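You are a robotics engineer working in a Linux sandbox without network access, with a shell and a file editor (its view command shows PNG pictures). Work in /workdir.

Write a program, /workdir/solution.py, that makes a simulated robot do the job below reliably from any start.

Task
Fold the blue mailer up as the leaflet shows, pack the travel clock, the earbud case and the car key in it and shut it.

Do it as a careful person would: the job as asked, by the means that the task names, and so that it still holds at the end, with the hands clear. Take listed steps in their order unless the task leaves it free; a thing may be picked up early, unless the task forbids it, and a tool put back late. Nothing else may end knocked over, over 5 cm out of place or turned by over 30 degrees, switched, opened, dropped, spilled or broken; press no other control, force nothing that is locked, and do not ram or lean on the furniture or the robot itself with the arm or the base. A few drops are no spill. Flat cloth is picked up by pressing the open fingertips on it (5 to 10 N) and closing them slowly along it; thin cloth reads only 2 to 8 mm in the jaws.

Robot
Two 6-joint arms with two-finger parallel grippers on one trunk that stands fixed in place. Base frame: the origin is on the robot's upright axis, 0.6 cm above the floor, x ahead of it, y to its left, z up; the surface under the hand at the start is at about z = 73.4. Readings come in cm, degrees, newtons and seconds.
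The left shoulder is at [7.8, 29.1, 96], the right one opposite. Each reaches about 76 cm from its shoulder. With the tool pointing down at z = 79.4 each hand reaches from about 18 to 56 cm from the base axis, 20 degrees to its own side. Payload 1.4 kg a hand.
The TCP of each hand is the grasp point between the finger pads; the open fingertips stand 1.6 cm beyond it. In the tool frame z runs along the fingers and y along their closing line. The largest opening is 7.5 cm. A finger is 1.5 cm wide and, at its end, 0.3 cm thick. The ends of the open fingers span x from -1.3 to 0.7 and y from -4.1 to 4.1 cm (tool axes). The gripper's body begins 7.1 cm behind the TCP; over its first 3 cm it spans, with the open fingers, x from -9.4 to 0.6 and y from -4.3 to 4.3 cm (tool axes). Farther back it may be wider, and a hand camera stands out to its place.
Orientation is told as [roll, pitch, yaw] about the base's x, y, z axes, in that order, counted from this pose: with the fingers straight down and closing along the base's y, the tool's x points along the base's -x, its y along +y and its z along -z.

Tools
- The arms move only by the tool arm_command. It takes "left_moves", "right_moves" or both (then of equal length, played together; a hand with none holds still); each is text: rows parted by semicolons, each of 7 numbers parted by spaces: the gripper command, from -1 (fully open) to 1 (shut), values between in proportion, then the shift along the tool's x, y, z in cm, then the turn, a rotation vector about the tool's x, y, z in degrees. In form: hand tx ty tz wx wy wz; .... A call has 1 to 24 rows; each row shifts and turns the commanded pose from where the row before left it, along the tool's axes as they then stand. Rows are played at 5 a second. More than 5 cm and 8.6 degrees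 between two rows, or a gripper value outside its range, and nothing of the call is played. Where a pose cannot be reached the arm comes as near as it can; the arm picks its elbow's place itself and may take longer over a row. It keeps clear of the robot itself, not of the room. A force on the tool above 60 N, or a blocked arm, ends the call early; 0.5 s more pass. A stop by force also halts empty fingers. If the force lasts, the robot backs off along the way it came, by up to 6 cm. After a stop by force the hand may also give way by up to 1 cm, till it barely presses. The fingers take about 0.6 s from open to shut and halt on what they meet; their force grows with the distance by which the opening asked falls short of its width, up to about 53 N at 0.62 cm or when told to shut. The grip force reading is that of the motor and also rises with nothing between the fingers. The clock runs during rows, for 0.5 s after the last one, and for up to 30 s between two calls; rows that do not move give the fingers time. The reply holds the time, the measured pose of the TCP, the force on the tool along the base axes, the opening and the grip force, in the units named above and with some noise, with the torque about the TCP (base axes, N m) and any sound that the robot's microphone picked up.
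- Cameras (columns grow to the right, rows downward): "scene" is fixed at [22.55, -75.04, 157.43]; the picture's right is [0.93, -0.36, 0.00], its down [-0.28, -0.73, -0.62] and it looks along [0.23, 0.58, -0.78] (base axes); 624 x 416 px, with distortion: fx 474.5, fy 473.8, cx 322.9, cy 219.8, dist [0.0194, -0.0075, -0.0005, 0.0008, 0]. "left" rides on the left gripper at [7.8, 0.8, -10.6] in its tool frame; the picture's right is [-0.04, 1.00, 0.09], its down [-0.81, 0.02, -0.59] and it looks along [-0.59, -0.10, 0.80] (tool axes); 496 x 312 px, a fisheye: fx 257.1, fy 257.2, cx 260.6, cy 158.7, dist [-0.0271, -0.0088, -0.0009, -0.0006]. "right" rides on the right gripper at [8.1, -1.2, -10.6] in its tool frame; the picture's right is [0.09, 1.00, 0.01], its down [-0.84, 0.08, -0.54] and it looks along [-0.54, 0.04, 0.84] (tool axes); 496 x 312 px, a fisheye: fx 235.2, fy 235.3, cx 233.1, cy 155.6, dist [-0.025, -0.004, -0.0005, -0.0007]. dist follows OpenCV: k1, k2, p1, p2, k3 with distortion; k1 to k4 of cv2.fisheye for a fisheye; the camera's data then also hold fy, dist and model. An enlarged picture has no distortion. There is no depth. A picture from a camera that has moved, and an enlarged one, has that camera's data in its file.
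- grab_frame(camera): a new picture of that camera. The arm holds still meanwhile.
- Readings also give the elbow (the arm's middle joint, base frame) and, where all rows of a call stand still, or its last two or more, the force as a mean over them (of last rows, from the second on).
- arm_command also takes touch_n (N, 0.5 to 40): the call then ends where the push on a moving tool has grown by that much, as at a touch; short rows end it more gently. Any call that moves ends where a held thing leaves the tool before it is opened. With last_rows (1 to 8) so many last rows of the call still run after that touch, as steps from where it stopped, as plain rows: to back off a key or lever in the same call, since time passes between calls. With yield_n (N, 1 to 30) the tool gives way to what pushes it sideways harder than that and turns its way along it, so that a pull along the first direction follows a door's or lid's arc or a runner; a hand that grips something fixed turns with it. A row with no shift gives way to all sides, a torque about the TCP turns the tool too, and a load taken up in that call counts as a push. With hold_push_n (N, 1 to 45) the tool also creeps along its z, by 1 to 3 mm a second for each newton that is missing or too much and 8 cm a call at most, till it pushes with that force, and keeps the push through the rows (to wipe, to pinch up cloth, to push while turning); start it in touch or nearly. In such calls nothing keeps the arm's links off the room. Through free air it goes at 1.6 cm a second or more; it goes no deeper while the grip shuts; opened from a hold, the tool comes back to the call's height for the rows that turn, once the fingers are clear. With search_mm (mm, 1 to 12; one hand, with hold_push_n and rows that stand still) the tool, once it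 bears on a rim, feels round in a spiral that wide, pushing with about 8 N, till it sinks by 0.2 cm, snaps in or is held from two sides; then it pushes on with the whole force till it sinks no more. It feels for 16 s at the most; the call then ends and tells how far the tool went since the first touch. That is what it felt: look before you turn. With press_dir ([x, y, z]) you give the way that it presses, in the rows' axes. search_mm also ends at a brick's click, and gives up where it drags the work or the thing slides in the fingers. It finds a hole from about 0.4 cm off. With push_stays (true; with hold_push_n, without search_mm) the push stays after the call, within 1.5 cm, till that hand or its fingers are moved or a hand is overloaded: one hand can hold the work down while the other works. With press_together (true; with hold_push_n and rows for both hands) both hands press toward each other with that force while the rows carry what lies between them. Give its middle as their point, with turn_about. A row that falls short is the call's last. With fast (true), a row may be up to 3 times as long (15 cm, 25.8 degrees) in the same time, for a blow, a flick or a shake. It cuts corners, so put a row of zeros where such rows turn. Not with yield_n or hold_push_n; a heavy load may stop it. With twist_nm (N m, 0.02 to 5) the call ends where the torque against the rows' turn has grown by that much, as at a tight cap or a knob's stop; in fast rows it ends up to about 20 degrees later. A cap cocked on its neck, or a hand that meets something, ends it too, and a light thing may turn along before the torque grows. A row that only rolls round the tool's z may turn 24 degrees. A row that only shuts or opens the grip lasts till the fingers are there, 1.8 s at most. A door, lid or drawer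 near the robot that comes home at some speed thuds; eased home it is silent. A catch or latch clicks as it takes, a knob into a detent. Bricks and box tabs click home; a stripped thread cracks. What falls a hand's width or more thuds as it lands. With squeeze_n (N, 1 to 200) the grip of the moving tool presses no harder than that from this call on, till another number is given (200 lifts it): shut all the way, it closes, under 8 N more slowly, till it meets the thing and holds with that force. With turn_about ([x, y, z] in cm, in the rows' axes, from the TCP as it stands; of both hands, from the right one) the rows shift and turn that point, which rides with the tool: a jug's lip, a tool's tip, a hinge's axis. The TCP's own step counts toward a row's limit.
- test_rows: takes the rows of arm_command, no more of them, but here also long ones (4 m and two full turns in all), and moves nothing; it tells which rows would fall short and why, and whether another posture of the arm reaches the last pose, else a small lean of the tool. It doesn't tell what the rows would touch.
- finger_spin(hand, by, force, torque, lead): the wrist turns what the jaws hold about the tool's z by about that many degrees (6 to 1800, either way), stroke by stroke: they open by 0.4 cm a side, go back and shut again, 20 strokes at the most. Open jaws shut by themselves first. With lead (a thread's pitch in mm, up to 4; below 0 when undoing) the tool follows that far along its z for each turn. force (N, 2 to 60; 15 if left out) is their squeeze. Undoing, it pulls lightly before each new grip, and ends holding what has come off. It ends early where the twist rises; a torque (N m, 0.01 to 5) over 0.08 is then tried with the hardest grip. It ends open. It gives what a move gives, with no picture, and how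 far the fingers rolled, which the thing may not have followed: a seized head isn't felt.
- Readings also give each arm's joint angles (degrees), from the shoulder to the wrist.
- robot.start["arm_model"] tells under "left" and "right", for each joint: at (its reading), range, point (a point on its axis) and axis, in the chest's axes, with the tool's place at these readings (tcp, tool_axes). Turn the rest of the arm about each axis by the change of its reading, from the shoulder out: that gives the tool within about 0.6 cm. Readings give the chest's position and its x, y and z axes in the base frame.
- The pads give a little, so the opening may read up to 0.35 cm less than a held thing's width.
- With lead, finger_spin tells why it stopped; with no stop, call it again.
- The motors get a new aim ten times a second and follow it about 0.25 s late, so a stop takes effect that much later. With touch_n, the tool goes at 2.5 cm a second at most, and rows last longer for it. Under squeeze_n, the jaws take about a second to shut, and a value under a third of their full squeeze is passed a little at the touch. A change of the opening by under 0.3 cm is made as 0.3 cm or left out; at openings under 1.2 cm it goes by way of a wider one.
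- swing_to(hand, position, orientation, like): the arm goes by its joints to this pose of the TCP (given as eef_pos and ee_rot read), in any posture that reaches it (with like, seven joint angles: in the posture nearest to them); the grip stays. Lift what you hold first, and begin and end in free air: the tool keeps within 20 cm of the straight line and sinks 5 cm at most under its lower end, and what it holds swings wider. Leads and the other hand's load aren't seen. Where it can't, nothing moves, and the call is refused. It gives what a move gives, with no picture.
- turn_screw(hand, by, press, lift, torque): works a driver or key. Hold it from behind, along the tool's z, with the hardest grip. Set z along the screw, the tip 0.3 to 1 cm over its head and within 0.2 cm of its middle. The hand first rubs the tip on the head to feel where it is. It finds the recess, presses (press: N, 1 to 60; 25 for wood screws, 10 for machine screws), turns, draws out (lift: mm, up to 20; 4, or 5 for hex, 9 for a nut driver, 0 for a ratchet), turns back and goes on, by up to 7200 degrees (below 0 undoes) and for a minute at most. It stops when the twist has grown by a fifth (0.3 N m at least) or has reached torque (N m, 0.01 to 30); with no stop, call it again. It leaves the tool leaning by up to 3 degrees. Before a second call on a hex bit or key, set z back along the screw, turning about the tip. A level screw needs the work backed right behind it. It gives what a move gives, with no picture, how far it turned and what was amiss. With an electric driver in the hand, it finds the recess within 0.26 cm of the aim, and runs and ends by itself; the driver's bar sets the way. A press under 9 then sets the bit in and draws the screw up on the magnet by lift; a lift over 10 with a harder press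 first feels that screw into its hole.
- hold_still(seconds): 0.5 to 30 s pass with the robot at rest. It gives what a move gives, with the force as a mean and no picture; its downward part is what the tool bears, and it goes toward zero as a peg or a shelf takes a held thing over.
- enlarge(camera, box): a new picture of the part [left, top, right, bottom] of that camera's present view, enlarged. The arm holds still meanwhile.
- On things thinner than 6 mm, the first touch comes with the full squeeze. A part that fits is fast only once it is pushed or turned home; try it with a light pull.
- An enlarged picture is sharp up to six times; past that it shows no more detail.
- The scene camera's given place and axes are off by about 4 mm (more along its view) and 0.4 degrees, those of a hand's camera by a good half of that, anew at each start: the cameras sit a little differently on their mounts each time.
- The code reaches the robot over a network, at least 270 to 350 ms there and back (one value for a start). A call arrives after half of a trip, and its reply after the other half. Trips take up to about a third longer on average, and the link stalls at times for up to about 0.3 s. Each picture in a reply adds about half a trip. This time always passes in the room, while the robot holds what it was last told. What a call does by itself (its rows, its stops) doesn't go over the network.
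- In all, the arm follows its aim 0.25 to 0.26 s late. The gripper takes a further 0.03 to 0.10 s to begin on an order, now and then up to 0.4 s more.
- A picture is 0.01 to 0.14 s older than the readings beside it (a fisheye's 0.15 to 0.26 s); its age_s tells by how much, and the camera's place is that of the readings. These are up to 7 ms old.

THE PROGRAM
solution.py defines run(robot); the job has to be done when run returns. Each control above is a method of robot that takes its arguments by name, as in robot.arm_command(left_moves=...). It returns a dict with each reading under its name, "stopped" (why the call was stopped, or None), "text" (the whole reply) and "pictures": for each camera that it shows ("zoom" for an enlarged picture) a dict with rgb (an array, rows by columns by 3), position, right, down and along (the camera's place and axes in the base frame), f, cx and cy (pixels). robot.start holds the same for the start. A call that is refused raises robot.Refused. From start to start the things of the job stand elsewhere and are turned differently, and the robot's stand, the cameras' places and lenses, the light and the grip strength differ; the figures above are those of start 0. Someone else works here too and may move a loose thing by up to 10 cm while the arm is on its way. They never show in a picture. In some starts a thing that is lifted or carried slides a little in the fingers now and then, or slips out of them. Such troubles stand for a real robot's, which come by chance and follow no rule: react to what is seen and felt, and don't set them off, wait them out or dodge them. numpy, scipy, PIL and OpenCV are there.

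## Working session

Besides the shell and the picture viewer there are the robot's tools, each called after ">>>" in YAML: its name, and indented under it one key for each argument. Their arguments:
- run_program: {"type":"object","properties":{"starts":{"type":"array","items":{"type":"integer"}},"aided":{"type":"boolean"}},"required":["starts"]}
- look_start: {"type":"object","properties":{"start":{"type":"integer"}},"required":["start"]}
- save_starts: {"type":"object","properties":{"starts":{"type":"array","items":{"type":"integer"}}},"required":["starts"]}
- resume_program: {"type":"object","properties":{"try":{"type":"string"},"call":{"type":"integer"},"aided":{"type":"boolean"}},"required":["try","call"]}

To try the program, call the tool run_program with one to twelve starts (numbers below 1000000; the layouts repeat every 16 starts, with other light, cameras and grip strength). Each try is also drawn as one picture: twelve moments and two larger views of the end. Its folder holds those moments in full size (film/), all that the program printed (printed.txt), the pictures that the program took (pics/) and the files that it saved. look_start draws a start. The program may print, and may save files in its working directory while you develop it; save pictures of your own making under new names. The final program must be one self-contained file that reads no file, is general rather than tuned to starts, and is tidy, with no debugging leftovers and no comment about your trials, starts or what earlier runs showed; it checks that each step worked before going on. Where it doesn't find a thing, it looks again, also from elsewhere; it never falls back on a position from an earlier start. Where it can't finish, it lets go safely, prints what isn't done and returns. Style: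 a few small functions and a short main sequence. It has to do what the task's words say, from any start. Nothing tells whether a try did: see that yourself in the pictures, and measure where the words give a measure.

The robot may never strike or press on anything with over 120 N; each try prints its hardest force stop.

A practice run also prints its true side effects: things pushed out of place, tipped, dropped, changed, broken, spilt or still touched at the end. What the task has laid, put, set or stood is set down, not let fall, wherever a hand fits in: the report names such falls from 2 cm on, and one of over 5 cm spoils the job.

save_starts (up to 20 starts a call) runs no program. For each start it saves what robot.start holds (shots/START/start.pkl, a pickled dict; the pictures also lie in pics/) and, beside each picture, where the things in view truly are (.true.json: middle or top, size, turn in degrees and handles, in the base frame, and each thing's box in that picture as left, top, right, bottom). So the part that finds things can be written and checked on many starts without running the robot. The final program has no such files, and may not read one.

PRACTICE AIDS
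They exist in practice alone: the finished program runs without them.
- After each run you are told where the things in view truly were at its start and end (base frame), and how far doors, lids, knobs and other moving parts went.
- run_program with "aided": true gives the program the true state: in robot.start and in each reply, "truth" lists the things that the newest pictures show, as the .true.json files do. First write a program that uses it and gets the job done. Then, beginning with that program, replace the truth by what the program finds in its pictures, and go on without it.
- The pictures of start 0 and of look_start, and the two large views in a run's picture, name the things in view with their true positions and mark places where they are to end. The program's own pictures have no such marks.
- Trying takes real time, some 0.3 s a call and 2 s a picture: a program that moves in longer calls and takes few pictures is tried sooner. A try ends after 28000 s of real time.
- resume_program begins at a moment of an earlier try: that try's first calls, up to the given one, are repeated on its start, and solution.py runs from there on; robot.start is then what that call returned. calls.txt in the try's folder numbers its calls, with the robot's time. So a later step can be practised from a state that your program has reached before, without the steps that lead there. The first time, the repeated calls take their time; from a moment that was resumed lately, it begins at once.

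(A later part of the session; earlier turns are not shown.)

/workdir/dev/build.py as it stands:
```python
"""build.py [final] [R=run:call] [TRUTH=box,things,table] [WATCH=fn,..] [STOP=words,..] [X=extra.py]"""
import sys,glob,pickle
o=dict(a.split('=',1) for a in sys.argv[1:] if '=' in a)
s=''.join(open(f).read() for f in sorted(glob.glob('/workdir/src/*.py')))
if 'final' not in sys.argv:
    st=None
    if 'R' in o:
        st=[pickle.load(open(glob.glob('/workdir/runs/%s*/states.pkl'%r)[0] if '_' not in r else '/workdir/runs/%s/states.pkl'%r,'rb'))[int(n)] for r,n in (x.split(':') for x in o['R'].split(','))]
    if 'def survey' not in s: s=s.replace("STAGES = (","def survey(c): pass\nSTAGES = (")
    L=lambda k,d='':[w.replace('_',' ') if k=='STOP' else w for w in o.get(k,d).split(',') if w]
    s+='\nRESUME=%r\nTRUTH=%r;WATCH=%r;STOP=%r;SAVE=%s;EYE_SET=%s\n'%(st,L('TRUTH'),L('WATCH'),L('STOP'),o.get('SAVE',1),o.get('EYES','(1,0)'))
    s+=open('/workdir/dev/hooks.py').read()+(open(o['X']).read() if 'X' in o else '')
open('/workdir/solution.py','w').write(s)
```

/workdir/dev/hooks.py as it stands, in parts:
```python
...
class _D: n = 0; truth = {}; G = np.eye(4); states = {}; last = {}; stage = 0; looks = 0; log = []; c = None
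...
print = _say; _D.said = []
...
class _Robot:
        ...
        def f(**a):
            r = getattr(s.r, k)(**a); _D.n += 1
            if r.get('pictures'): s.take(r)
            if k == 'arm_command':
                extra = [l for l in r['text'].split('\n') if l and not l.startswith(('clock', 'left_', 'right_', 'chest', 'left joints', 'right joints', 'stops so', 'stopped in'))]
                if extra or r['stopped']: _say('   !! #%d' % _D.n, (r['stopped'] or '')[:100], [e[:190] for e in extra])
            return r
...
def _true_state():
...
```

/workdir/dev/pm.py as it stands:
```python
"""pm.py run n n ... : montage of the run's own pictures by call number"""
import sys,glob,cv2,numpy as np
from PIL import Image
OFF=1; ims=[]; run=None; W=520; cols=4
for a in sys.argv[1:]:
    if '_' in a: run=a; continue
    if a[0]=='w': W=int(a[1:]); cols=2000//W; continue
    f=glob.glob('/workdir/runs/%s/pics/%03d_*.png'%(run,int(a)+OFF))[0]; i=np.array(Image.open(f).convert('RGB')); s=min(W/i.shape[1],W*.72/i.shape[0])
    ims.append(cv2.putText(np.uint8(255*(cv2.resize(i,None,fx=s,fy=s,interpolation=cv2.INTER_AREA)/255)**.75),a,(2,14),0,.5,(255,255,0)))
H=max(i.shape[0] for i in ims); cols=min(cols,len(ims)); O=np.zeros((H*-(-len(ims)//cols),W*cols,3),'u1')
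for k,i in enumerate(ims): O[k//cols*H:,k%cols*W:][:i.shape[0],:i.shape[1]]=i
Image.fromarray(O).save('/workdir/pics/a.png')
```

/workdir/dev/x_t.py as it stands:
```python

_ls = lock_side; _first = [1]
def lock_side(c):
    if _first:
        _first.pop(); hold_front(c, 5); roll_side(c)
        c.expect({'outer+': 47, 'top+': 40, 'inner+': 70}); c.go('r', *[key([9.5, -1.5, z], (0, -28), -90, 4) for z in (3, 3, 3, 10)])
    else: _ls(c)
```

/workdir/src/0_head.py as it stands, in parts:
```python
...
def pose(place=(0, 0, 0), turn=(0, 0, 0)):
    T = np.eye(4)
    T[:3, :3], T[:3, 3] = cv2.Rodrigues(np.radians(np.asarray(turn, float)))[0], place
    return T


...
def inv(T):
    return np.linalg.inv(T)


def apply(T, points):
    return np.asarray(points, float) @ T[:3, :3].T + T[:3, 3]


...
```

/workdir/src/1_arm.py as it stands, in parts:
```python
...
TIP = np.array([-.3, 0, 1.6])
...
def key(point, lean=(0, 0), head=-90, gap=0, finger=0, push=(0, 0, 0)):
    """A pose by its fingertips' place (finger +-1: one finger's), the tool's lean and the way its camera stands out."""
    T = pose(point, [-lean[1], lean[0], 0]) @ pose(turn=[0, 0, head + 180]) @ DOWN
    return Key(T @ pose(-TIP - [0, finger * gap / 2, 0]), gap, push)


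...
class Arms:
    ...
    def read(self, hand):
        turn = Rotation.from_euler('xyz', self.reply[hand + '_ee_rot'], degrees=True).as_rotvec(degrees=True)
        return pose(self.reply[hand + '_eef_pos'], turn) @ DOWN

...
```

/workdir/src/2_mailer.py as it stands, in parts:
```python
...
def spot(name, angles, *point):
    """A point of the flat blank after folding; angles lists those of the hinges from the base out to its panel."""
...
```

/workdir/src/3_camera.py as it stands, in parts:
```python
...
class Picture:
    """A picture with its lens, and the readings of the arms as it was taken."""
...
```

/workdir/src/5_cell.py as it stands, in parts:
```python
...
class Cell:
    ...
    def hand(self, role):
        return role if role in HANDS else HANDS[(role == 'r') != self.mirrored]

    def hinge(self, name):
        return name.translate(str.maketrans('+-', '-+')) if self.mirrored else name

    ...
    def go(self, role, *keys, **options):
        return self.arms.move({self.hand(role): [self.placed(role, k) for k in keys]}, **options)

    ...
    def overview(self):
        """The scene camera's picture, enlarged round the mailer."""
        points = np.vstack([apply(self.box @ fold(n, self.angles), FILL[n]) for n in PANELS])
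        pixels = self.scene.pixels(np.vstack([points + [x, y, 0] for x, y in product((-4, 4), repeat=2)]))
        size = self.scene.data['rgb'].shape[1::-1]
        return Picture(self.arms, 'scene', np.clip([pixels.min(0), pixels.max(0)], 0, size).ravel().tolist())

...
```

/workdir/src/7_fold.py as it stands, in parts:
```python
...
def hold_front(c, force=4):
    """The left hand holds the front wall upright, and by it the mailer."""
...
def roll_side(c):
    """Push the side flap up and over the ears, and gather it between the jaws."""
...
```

View /workdir/pics/a.png

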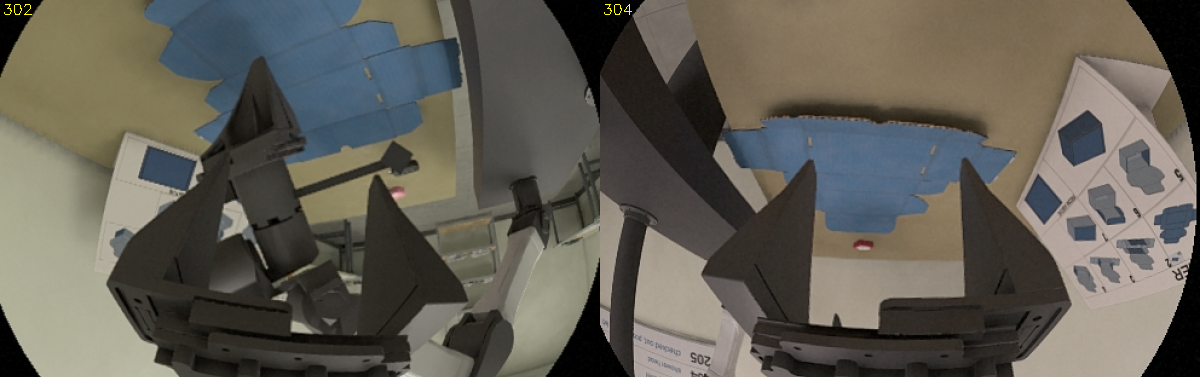

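```bash
cd /workdir; python3 - <<'E'
s=open('dev/pm.py').read()
s=s.replace("f=glob.glob('/workdir/runs/%s/pics/%03d_*.png'%(run,int(a)+OFF))[0];","C=[int(l.split()[0]) for l in open('/workdir/runs/%s/calls.txt'%run) if l.split()[-1] in('enlarge','grab_frame')]; F=sorted(glob.glob('/workdir/runs/%s/pics/*.png'%run),key=lambda f:int(f.split('/')[-1].split('_')[0])); f=F[C.index(int(a))-len(C)];")
open('dev/pm.py','w').write(s)
E
grep -cE "enlarge|grab_frame" runs/077_start4/calls.txt; python3 dev/pm.py w600 077_start4 302 304 306
```

```text
222
```

View /workdir/pics/a.png

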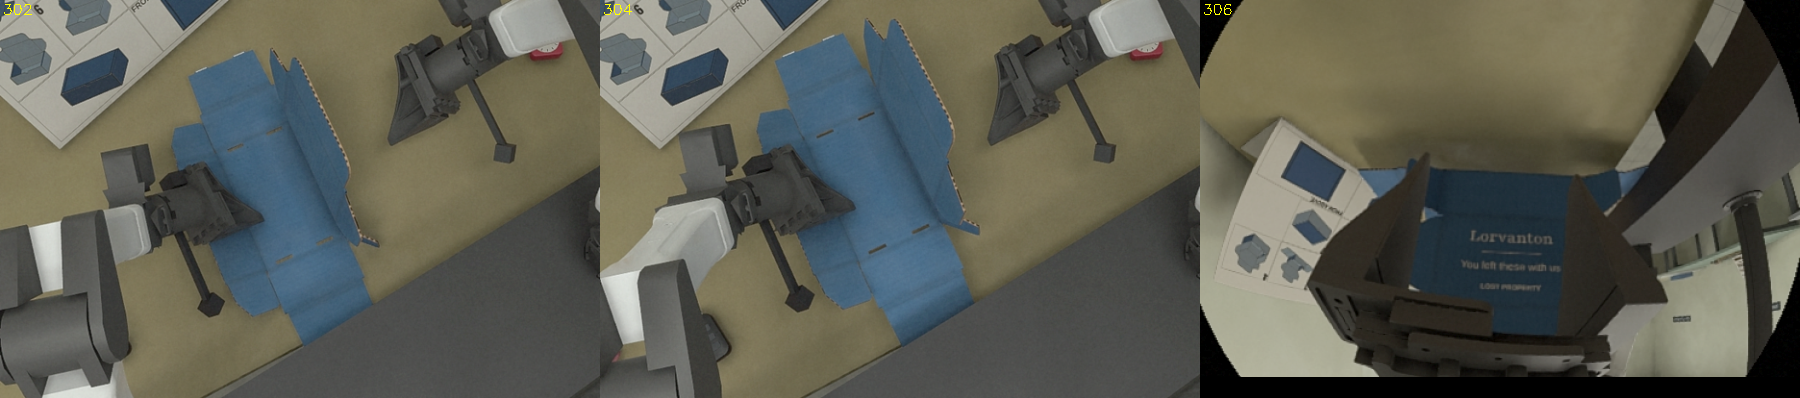

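```bash
cd /workdir; f(){ grep -E "roll_side|lock_side|STEP lock" runs/077_start$1/detail.txt | sed 's/  */ /g; s/lag \[[^]]*\]//; s/ r tip//; s/_side//; s/[bf]e[+-]=[0-9]* //g; s/ t0//' | cut -c1-130 | head -$2; }; for s in 2 4; do echo == $s; f $s 25; done; echo == 12; f 12 23; echo == 5; f 5 12;  echo == 8; f 8 10
```

```text
== 2
STEP lock side wall
#495 roll [11.1 -1.2 8.5]  F [-2.1, -0.8, 2.2] gap 4.48 | [ 0.2 -0.1 0. 0.8] i+=38 o+=89 t+=5
#497 roll [ 8.1 -1.3 4. ]  F [-1.8, -2.6, 4.0] gap 4.52 | [ 0.3 -0.1 0. 0.8] i+=66 o+=90 t+=70
#499 roll [ 9.6 -1.2 3.1]  F [0.4, 0.4, 0.4] gap 1.14 | [ 0.3 -0.1 0. 0.8] i+=112 o+=90 t+=64
#500 lock [ 9.6 -1.3 3.1]  F [0.4, -0.5, 3.1] gap 0.84 
#501 lock [9.4 2.4 2.1]  F [-2.7, 0.8, 1.5] gap 1.66 
#502 lock [9.6 2.5 2.1]  F [-3.0, -2.3, 0.3] gap 0.86 
#503 lock [9.6 2.9 2. ]  F [-7.8, -3.1, 15.1] gap 0.86 
#504 lock [9.6 2.9 1.7]  F [-10.3, -4.5, 29.3] gap 0.88 
#505 lock [9.7 2.7 1.2]  F [-10.0, -3.2, 35.5] gap 0.88 
#506 lock [10. 2.3 0.9]  F [-10.8, -3.3, 40.5] gap 0.88 
#507 lock [10. 2.2 0.7]  F [-12.2, -4.7, 47.6] gap 0.88 
#508 lock [ 9.6 -1.4 8.9]  F [-0.3, -1.2, -0.2] gap 2.98 
STEP lock side wall
#529 roll [ 8.1 -1.8 5.6]  F [-0.2, -2.1, 0.0] gap 5.02 | [ 0.1 -0.1 0. 0.8] o+=85 t+=37
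#531 roll [ 9.6 -1.3 3. ]  F [0.6, 1.6, 1.8] gap 1.1 | [ 0.1 -0.1 0. 0.8] i+=118 o+=90 t+=59
#532 lock [ 9.6 -1.3 3. ]  F [2.0, 0.2, 2.7] gap 0.84 
#533 lock [9.2 2.6 2.3]  F [-1.5, 1.6, 0.7] gap 1.74 
#534 lock [9.5 2.7 2.3]  F [-2.6, -0.4, -0.2] gap 0.88 
#535 lock [9.4 3.1 2.2]  F [-6.7, -0.5, 11.2] gap 0.84 
#536 lock [9.3 3.2 2. ]  F [-11.6, -1.6, 27.3] gap 0.84 
#537 lock [9.5 2.9 1.4]  F [-9.9, -2.8, 27.4] gap 0.84 
#538 lock [9.7 2.7 1.1]  F [-11.5, -1.8, 33.3] gap 0.84 
#539 lock [9.7 2.5 0.9]  F [-9.3, -2.7, 37.2] gap 0.86 
#540 lock [ 9.7 -1.4 8.9]  F [0.7, 0.8, -1.2] gap 2.96 
== 4
STEP lock side wall
#467 roll [11.1 -1.3 8.5]  F [-2.5, -1.7, 0.7] gap 4.51 | [ 0.3 -0. 0. 0.3] i+=40 o+=87 t+=6
#469 roll [ 8. -1.2 4. ]  F [-1.3, 0.3, 2.9] gap 4.51 | [0.2 0.1 0. 0.3] i+=62 o+=89 t+=73
#472 roll [ 9.6 -1.2 3. ]  F [0.7, -0.4, 5.8] gap 0.93 | [0.2 0.1 0. 0.2] i+=114 o+=90 t+=65
#473 lock [ 9.6 -1.2 2.9]  F [-1.3, -0.9, 2.6] gap 0.85 
#474 lock [9.4 2.4 2.1]  F [-1.2, 0.4, 1.7] gap 1.52 
#475 lock [9.6 2.5 2.1]  F [-1.1, -0.2, 1.3] gap 0.89 
#476 lock [9.4 2.9 1.9]  F [-5.3, -2.4, 11.4] gap 0.85 
#477 lock [9.3 3.1 1.8]  F [-5.6, -2.1, 19.6] gap 0.89 
#478 lock [9.3 3.1 1.4]  F [-6.7, -2.7, 25.3] gap 0.89 
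#479 lock [9.6 2.8 0.9]  F [-2.1, 0.0, 26.6] gap 0.89 
#480 lock [9.6 2.7 0.7]  F [-3.4, -1.0, 33.6] gap 0.89 
#481 lock [ 9.7 -1.4 8.7]  F [-0.3, 0.2, -1.6] gap 3.0 
STEP lock side wall
#502 roll [ 8. -1.7 5.6]  F [-0.5, -1.4, -0.3] gap 4.96 | [-0.1 0.3 0. 0.4] o+=84 t+=38
#504 roll [ 9.3 -1.3 2.9]  F [0.8, 2.1, -1.0] gap 1.07 | [-0.2 0.3 0. 0.5] i+=118 o+=90 t+=60
#505 lock [ 9.4 -1.4 2.9]  F [0.5, 2.9, 1.1] gap 0.85 
#506 lock [9.2 2.7 2.3]  F [-0.4, 0.2, 0.3] gap 1.74 
#507 lock [9.5 2.7 2.3]  F [-1.5, 0.5, 0.2] gap 0.93 
#508 lock [9.2 3. 2. ]  F [-1.7, 1.2, 4.6] gap 0.93 
#509 lock [9.2 3.4 1.9]  F [-2.1, 1.3, 12.5] gap 0.93 
#510 lock [9.3 3. 1.3]  F [-2.6, -1.7, 26.3] gap 0.93 
#511 lock [9.4 2.6 0.8]  F [-4.7, -3.2, 27.8] gap 0.93 
#512 lock [9.5 2.6 0.7]  F [-3.0, -2.1, 33.0] gap 0.93 
#513 lock [ 9.6 -1.5 9.1]  F [-0.2, 0.3, -1.1] gap 2.96 
== 12
STEP lock side wall~
#516 roll [11.2 -1.2 8.6]  F [-1.3, 2.1, 2.2] gap 4.5 | [ 0. -0. 0. 0.] i-=37 o-=87 t-=6
#518 roll [ 7.8 -1.2 4.1]  F [-0.9, 1.3, 1.9] gap 4.5 | [ 0. -0. 0. 0.] i-=55 o-=90 t-=78
#520 roll [ 9.4 -1.2 3.5]  F [-4.9, 2.3, 14.3] gap 1.47 | [ 0. -0. 0. 0.] i-=94 o-=90 t-=75
#521 lock [ 9.4 -1.2 3.4]  F [-7.6, 3.0, 18.8] gap 1.44 
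STEP lock side wall~
#543 roll [ 8.1 -1.6 5.7]  F [-0.4, 0.7, -0.6] gap 5.04 | [ 0. -0. 0. 0.] i-=52 o-=86 t-=50
#546 roll [ 9.3 -1.3 3. ]  F [-1.0, 1.3, 1.8] gap 1.26 | [ 0. -0. 0. -0.1] i-=104 o-=90 t-=70
#547 lock [ 9.5 -1.4 3. ]  F [-2.8, 1.0, 6.0] gap 0.87 
#548 lock [9.2 2.6 2.2]  F [-1.0, -1.0, 0.5] gap 1.68 
#549 lock [9.3 2.7 2.2]  F [-1.4, 1.0, 1.6] gap 1.38 
#550 lock [9.3 2.8 2. ]  F [-8.7, 2.0, 14.1] gap 1.38 
#551 lock [9.4 2.7 1.7]  F [-12.9, 3.4, 31.0] gap 1.38 
#552 lock [9.5 2.6 1.3]  F [-11.9, 3.9, 38.9] gap 1.38 
#553 lock [9.8 2.2 1. ]  F [-8.7, 6.8, 48.9] gap 1.38 
#554 lock [9.9 2.2 0.9]  F [-9.4, 6.3, 56.3] gap 1.38 
#555 lock [9.3 2.9 1.9]  F [-6.2, 6.5, 23.5] gap 0.99 
STEP lock side wall~
#577 roll [ 8.2 -1.7 5.5]  F [0.5, 1.6, 1.0] gap 4.98 | [0. 0. 0. 0.3] F=88 i-=64 o-=85 t-=49
#579 roll [ 9.6 -1.4 2.8]  F [0.6, -0.5, 2.5] gap 1.05 | [0. 0. 0. 0.2] F=88 o-=90 t-=69
#580 lock [ 9.6 -1.4 2.8]  F [-1.0, 0.9, -0.8] gap 0.84 
#581 lock [9.2 2.7 2.3]  F [-0.3, -0.9, 0.5] gap 1.74 
#582 lock [9.3 2.7 2.3]  F [-0.7, -0.4, 0.7] gap 1.38 
== 5
STEP lock side wall~
#430 roll [11.8 -1.1 8.6]  F [-1.9, 1.6, 1.4] gap 4.49 | [-0.1 0. 0. 0.1] i-=26 o-=86 t-=5
#432 roll [ 8. -1.3 3.9]  F [-0.6, 1.4, 2.6] gap 4.51 | [-0.1 0. 0. 0. ] i-=38 o-=89 t-=97
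#434 roll [ 9.4 -1.2 3.6]  F [-4.9, 0.7, 16.5] gap 1.36 | [-0. 0. 0. 0.] i-=98 o-=90 t-=73
#435 lock [ 9.4 -1.2 3.5]  F [-8.2, 2.7, 21.4] gap 1.31 
STEP lock side wall~
#457 roll [ 8.1 -1.8 5.6]  F [-1.3, 0.3, 0.9] gap 4.97 | [-0.2 0. 0. -0.3] o-=88 t-=52
#460 roll [ 9.7 -1.5 2.9]  F [0.0, 0.0, 0.4] gap 1.15 | [-0.2 0. 0. -0.3] i-=103 o-=90 t-=76
#461 lock [ 9.7 -1.5 2.8]  F [-1.0, 1.8, 2.6] gap 0.85 
#462 lock [9.4 3. 2.3]  F [-0.1, 0.0, 1.6] gap 1.66 
#463 lock [9.7 3. 2.3]  F [-0.9, -0.4, 2.6] gap 0.87 
#464 lock [9.8 3.1 2.1]  F [-11.4, 3.1, 21.1] gap 0.87 
== 8
STEP lock side wall
#447 roll [12.3 -1.3 8.5]  F [-1.1, 0.2, -0.1] gap 4.51 | [-0. 0.1 0. 0.2] i+=23 o+=85 t+=4
#449 roll [ 7.9 -1.3 3.9]  F [-0.4, -1.6, 2.8] gap 4.54 | [-0. 0.1 0. 0.2] i+=44 o+=89 t+=91
#451 roll [ 9.5 -1.1 3.5]  F [-4.7, -1.0, 17.7] gap 1.18 | [-0. 0.1 0. 0.2] i+=106 o+=90 t+=69
#452 lock [ 9.6 -1.1 3.5]  F [-7.5, -1.8, 20.2] gap 0.86 
#453 lock [9.2 2.4 2.2]  F [-5.9, -1.0, 6.7] gap 1.57 
#454 lock [9.2 2.4 2.2]  F [-5.3, -0.4, 6.6] gap 1.57 
#455 lock [9.2 2.6 2. ]  F [-10.2, -1.6, 15.4] gap 1.6 
#456 lock [9.3 2.5 1.4]  F [-11.4, -4.0, 32.8] gap 1.6 
#457 lock [9.4 2.3 1.1]  F [-13.1, -5.1, 46.9] gap 1.6 
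```

```bash
cd /workdir; python3 dev/pm.py w660 077_start12 518 520 077_start8 451; f(){ grep -E "roll_side|lock_side|STEP lock" runs/077_start$1/detail.txt | sed 's/  */ /g; s/lag \[[^]]*\]//; s/ r tip//; s/_side//; s/[bf]e[+-]=[0-9]* //g; s/ t0//; s/| \[.*\]//' | cut -c1-130 ; }; for s in 3 15; do echo == $s; f $s | grep -A1 roll | grep -v "^--"; grep heard runs/077_start$s/log.txt | cut -c1-12; done
```

```text
== 3
#458 roll [11.4 -1.3 8.5]  F [-2.7, 2.4, 1.7] gap 4.48  i-=32 o-=87 t-=7
#460 roll [ 7.9 -1.1 4.1]  F [-0.2, 0.9, 2.2] gap 4.48  i-=65 o-=90 t-=68
#462 roll [ 9.6 -1.1 2.9]  F [0.9, -1.3, 0.3] gap 0.96  i-=114 o-=90 t-=66
#463 lock [ 9.6 -1.1 2.9]  F [0.3, -0.5, 0.8] gap 0.84 
#527 roll [11.4 -1.1 8.7]  F [-2.2, -1.3, 1.5] gap 4.48  i+=30 o+=88 t+=8
#529 roll [ 8. -1.2 4.1]  F [-1.3, -1.3, 1.7] gap 4.48  i+=43 o+=90 t+=90
#531 roll [ 9.4 -1.1 3.5]  F [-3.2, -0.7, 11.6] gap 1.4  i+=98 o+=90 t+=73
#532 lock [ 9.6 -1.1 3.5]  F [-5.1, -0.9, 13.5] gap 0.96 
   !! #468  
   !! #534  
== 15
#513 roll [11.7 -1.2 8.6]  F [-2.4, 0.7, 0.5] gap 4.49  i-=22 o-=88 t-=4
#515 roll [ 8. -1.1 4.1]  F [-1.8, 1.0, 2.9] gap 4.51  i-=55 o-=87 t-=81
#518 roll [ 9.5 -1.4 2.9]  F [-0.7, 1.3, 1.4] gap 1.16  i-=99 o-=90 t-=80
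#519 lock [ 9.5 -1.4 2.9]  F [1.7, -0.1, -0.3] gap 0.87 
#581 roll [12.6 -1.3 8.5]  F [1.0, 0.1, 1.1] gap 4.45  i+=8 o+=82 t+=13
#583 roll [ 7.7 -1.2 4.1]  F [-1.2, -1.1, 3.0] gap 4.45  i+=31 o+=90 t+=99
#586 roll [ 9.4 -1.5 2.8]  F [-0.7, -0.2, 0.5] gap 1.14  i+=99 o+=90 t+=81
#587 lock [ 9.4 -1.4 2.9]  F [-1.8, 0.0, 0.1] gap 0.87 
   !! #516 s
   !! #584 s
```

View /workdir/pics/a.png

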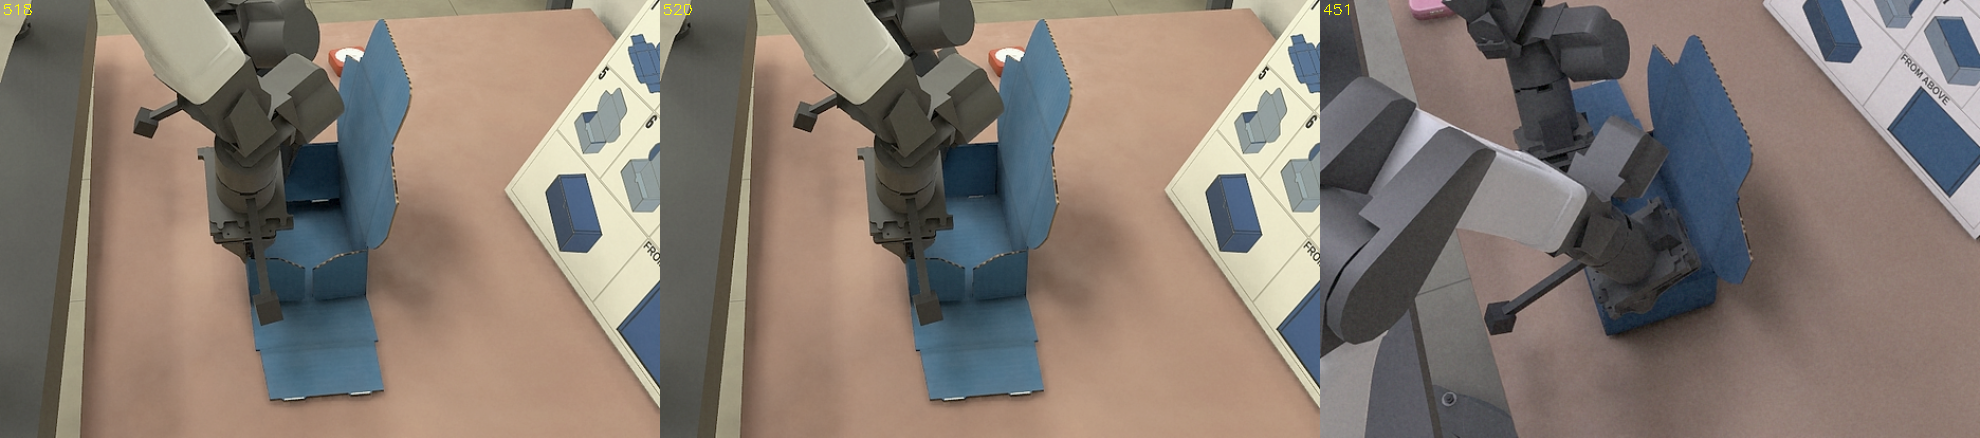

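```bash
cd /workdir; grep "lock side" runs/077_start2/log.txt | head -2 | cut -c1-80; cd dev; cat > x_base.py <<'E'

def pk(c, tag, pic=False):
    _D.since = _D.n; c.overview()
    if pic: Picture(c.arms, c.hand('l')); Picture(c.arms, c.hand('r'))
    t = _true_state(); A = t['angles']; r = c.arms.reply; h = c.hand('r'); o, tp, i = [A.get(c.hinge(n + '+'), np.nan) for n in ('outer', 'top', 'inner')]
    e = spot('inner+', [o, tp, i], 22.96, 0, 0); m = [-1 if c.mirrored else 1, 1, 1]
    print('#%d' % _D.n, tag, 'o%.1f t%.1f i%.1f edge %.2f %.2f' % (o, tp, i, e[0], e[2]), 'tip', (m * apply(inv(t['box']) @ c.arms.pose(h), TIP)).round(1), np.round(r[h + '_ft_force']), 'gap', r[h + '_finger_gap'], r[h + '_grip_force'], c.arms.heard)
def astride(z, gap, force=0): return key([9.5, -1.5, z], (0, -28), -90, gap, push=(0, 0, -force))
def palm(z, gap, force=0): return key([9.5, 3, z], (0, -47), -90, gap, push=(0, 0, -force))
E
cat x_base.py - > x_t.py <<'E'
def main(c):
    hold_front(c, 5); c.arms.heard = ''; roll_side(c); pk(c, 'rolled', 1)
    c.go('r', astride(2.8, 0), wait=3, squeeze_n=200); pk(c, 'shut', 1)
    c.go('r', *[astride(2.8, 1.7)] * 3, palm(2.4, 1.7), step=1); pk(c, 'open')
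    c.go('r', palm(2.4, 0), wait=5, squeeze_n=6); pk(c, 'soft')
    for z, force in ((1.7, 0), (1.3, 4), (1.1, 10), (1.1, 16)):
        c.go('r', palm(z, 0, force), step=.3, wait=1); pk(c, 'press', force == 10)
    for z, force in ((1.8, 0), (1.5, 2), (1.3, 6)):
        c.go('r', palm(2.4, 0), *[palm(2.4, 1.5)] * 3, squeeze_n=200)
        c.go('r', palm(z, 1.5, force), step=.3, wait=1); pk(c, 'loaded')
        c.go('r', palm(z, 0, force), wait=4); pk(c, 'closed')
        if c.arms.heard: break
E
python3 build.py R=077_start2:492 X=x_t.py SAVE=0
```

```text
lock side wall   #491 (40.2 0.1 -89) B=92 lid=-12
lock side wall   #515 (40.7 -0.0 -89) i+=70Traceback (most recent call last):
  File "/workdir/dev/build.py", line 8, in <module>
    st=[pickle.load(open(glob.glob('/workdir/runs/%s*/states.pkl'%r)[0] if '_' not in r else '/workdir/runs/%s/states.pkl'%r,'rb'))[int(n)] for r,n in (x.split(':') for x in o['R'].split(','))]
        ~~~~~~~~~~~~~~~~~~~~~~~~~~~~~~~~~~~~~~~~~~~~~~~~~~~~~~~~~~~~~~~~~~~~~~~~~~~~~~~~~~~~~~~~~~~~~~~~~~~~~~~~~~~~~~~~~~~~~~~~~~~^^^^^^^^
KeyError: 492
```

>>> resume_program:
  try: "077_start2"
  call: 492
  aided: true

```text
start 2: the program ran to its end; ended at 914 s after 0 calls; force stops 0; side effects: lp box front is still touched; picture: runs/078_start2/film.png
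truly, at the start (base frame, cm): blue mailer middle [41.0, -8.5, 74.6], turned 156.0 degrees; travel clock middle [41.0, 29.2, 75.3], turned 43.0 degrees; blue mailer inside top [40.8, -8.8, 74.7], turned 156.0 degrees; earbud case middle [32.4, -47.2, 75.4], turned -59.0 degrees; car key middle [48.2, 14.0, 75.3], turned 43.0 degrees; blue mailer lid middle [33.6, -24.8, 74.6], turned to -0.0 degrees (shut 90.0, open 0.0); blue mailer back wall middle [37.2, -16.7, 74.6], turned to -0.0 degrees (shut 90.0, open 0.0); blue mailer right lid wing middle [23.5, -20.4, 74.6], turned to 0.0 degrees (shut 90.0, open 0.0); blue mailer tuck flap middle [30.1, -32.6, 74.6], turned to -0.0 degrees (shut 90.0, open 0.0); blue mailer right back ear middle [26.2, -11.6, 74.6], turned to 0.0 degrees (shut 90.0, open 0.0); blue mailer left lid wing middle [43.6, -29.4, 74.6], turned to 0.0 degrees (shut 90.0, open 0.0); blue mailer right front ear middle [33.6, 4.6, 74.6], turned to -0.0 degrees (shut 90.0, open 0.0); blue mailer right inner wall middle [22.8, -0.3, 74.6], turned to 0.0 degrees (shut 90.0, open 0.0); blue mailer right wall top middle [25.9, -1.7, 74.6], turned to 0.0 degrees (shut 90.0, open 0.0); blue mailer left back ear middle [48.3, -21.6, 74.6], turned to 0.0 degrees (shut 90.0, open 0.0); blue mailer right outer wall middle [29.1, -3.1, 74.6], turned to -0.0 degrees (shut 90.0, open 0.0)
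truly, at the end (base frame, cm): blue mailer middle [40.3, -0.1, 74.6], turned -88.0 degrees; travel clock middle [38.4, 35.5, 75.3], turned 100.0 degrees; blue mailer inside top [40.7, -0.1, 74.7], turned -88.0 degrees; earbud case middle [32.4, -47.2, 75.4], turned -59.0 degrees; car key middle [50.6, 38.6, 75.3], turned 100.0 degrees; blue mailer left front ear middle [36.7, 9.4, 77.6], turned to 87.3 degrees (shut 90.0, open 0.0); blue mailer front wall middle [34.4, -0.3, 77.7], turned to 89.6 degrees (shut 90.0, open 0.0); blue mailer left back ear middle [43.1, 9.4, 77.5], turned to 90.5 degrees (shut 90.0, open 0.0); blue mailer left outer wall middle [39.9, 12.8, 74.6], turned to 0.2 degrees (shut 90.0, open 0.0); blue mailer back wall middle [46.1, 0.0, 77.7], turned to 92.3 degrees (shut 90.0, open 0.0); blue mailer left inner wall middle [39.6, 19.8, 74.6], turned to -0.1 degrees (shut 90.0, open 0.0); blue mailer left lid wing middle [46.6, 11.1, 86.6], turned to 0.0 degrees (shut 90.0, open 0.0); blue mailer right front ear middle [37.3, -9.9, 77.6], turned to 86.7 degrees (shut 90.0, open 0.0); blue mailer lid middle [46.9, 0.1, 86.5], turned to -12.1 degrees (shut 90.0, open 0.0); blue mailer right back ear middle [43.8, -9.6, 77.5], turned to 88.0 degrees (shut 90.0, open 0.0); blue mailer right outer wall middle [40.7, -12.5, 76.5], turned to 37.8 degrees (shut 90.0, open 0.0)
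truly, parts that move: blue mailer lid turns from 90 (shut) to 0 (open) degrees: -0 at the start, -33.1 to 8 on the way, -12.1 at the end; blue mailer back wall turns from 90 (shut) to 0 (open) degrees: -0 at the start, -0.1 to 162.6 on the way, 92.3 at the end; blue mailer right lid wing turns from 90 (shut) to 0 (open) degrees: 0 at the start, 0 to 1.4 on the way, 1.4 at the end; blue mailer tuck flap turns from 90 (shut) to 0 (open) degrees: -0 at the start, -41.5 to 56.8 on the way, -4 at the end; blue mailer right back ear turns from 90 (shut) to 0 (open) degrees: 0 at the start, -78.8 to 164.6 on the way, 88 at the end; blue mailer left lid wing turns from 90 (shut) to 0 (open) degrees: 0 at the start, 0 to 0.1 on the way, 0 at the end; blue mailer right front ear turns from 90 (shut) to 0 (open) degrees: -0 at the start, -0 to 164.5 on the way, 86.7 at the end; blue mailer right inner wall turns from 90 (shut) to 0 (open) degrees: 0 at the start, -3.9 to 60.8 on the way, 26.7 at the end
KeyError('left') [('run', "try: main(Cell(_Robot(robot))) if 'main' in globals() else _"), ('run', 'c = Cell(robot)'), ('_ci', '_cinit(c, robot); _D.c = c'), ('__init__', 'self.mounts = {h: inv(self.arms.read(h)) @ given_pose(robot.')]
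```

```bash
cd /workdir; cat runs/078*/log.txt | sed 's/  */ /g'| cut -c1-150
```

```text
KeyError('left') [('run', "try: main(Cell(_Robot(robot))) if 'main' in globals() else _"), ('run', 'c = Cell(robot)'), ('_ci', '_cinit(c, robot); _D.c
```

```bash
cd /workdir; cat dev/x_t.py; cat dev/build.py; wc -l src/*
```

```text
def pk(c, tag, pic=False):
    _D.since = _D.n; c.overview()
    if pic: Picture(c.arms, c.hand('l')); Picture(c.arms, c.hand('r'))
    t = _true_state(); A = t['angles']; r = c.arms.reply; h = c.hand('r'); o, tp, i = [A.get(c.hinge(n + '+'), np.nan) for n in ('outer', 'top', 'inner')]
    e = spot('inner+', [o, tp, i], 22.96, 0, 0); m = [-1 if c.mirrored else 1, 1, 1]
    print('#%d' % _D.n, tag, 'o%.1f t%.1f i%.1f edge %.2f %.2f' % (o, tp, i, e[0], e[2]), 'tip', (m * apply(inv(t['box']) @ c.arms.pose(h), TIP)).round(1), np.round(r[h + '_ft_force']), 'gap', r[h + '_finger_gap'], r[h + '_grip_force'], c.arms.heard)
def astride(z, gap, force=0): return key([9.5, -1.5, z], (0, -28), -90, gap, push=(0, 0, -force))
def palm(z, gap, force=0): return key([9.5, 3, z], (0, -47), -90, gap, push=(0, 0, -force))
def main(c):
    hold_front(c, 5); c.arms.heard = ''; roll_side(c); pk(c, 'rolled', 1)
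    c.go('r', astride(2.8, 0), wait=3, squeeze_n=200); pk(c, 'shut', 1)
    c.go('r', *[astride(2.8, 1.7)] * 3, palm(2.4, 1.7), step=1); pk(c, 'open')
    c.go('r', palm(2.4, 0), wait=5, squeeze_n=6); pk(c, 'soft')
    for z, force in ((1.7, 0), (1.3, 4), (1.1, 10), (1.1, 16)):
        c.go('r', palm(z, 0, force), step=.3, wait=1); pk(c, 'press', force == 10)
    for z, force in ((1.8, 0), (1.5, 2), (1.3, 6)):
        c.go('r', palm(2.4, 0), *[palm(2.4, 1.5)] * 3, squeeze_n=200)
        c.go('r', palm(z, 1.5, force), step=.3, wait=1); pk(c, 'loaded')
        c.go('r', palm(z, 0, force), wait=4); pk(c, 'closed')
        if c.arms.heard: break
"""build.py [final] [R=run:call] [TRUTH=box,things,table] [WATCH=fn,..] [STOP=words,..] [X=extra.py]"""
import sys,glob,pickle
o=dict(a.split('=',1) for a in sys.argv[1:] if '=' in a)
s=''.join(open(f).read() for f in sorted(glob.glob('/workdir/src/*.py')))
if 'final' not in sys.argv:
    st=None
    if 'R' in o:
        st=[pickle.load(open(glob.glob('/workdir/runs/%s*/states.pkl'%r)[0] if '_' not in r else '/workdir/runs/%s/states.pkl'%r,'rb'))[int(n)] for r,n in (x.split(':') for x in o['R'].split(','))]
    if 'def survey' not in s: s=s.replace("STAGES = (","def survey(c): pass\nSTAGES = (")
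    L=lambda k,d='':[w.replace('_',' ') if k=='STOP' else w for w in o.get(k,d).split(',') if w]
    s+='\nRESUME=%r\nTRUTH=%r;WATCH=%r;STOP=%r;SAVE=%s;EYE_SET=%s\n'%(st,L('TRUTH'),L('WATCH'),L('STOP'),o.get('SAVE',1),o.get('EYES','(1,0)'))
    s+=open('/workdir/dev/hooks.py').read()+(open(o['X']).read() if 'X' in o else '')
open('/workdir/solution.py','w').write(s)
   88 src/0_head.py
  244 src/1_arm.py
   87 src/2_mailer.py
  145 src/3_camera.py
  118 src/4_fit.py
  178 src/5_cell.py
   97 src/6_survey.py
  346 src/7_fold.py
  214 src/8_pack.py
   90 src/9_main.py
 1607 total
```

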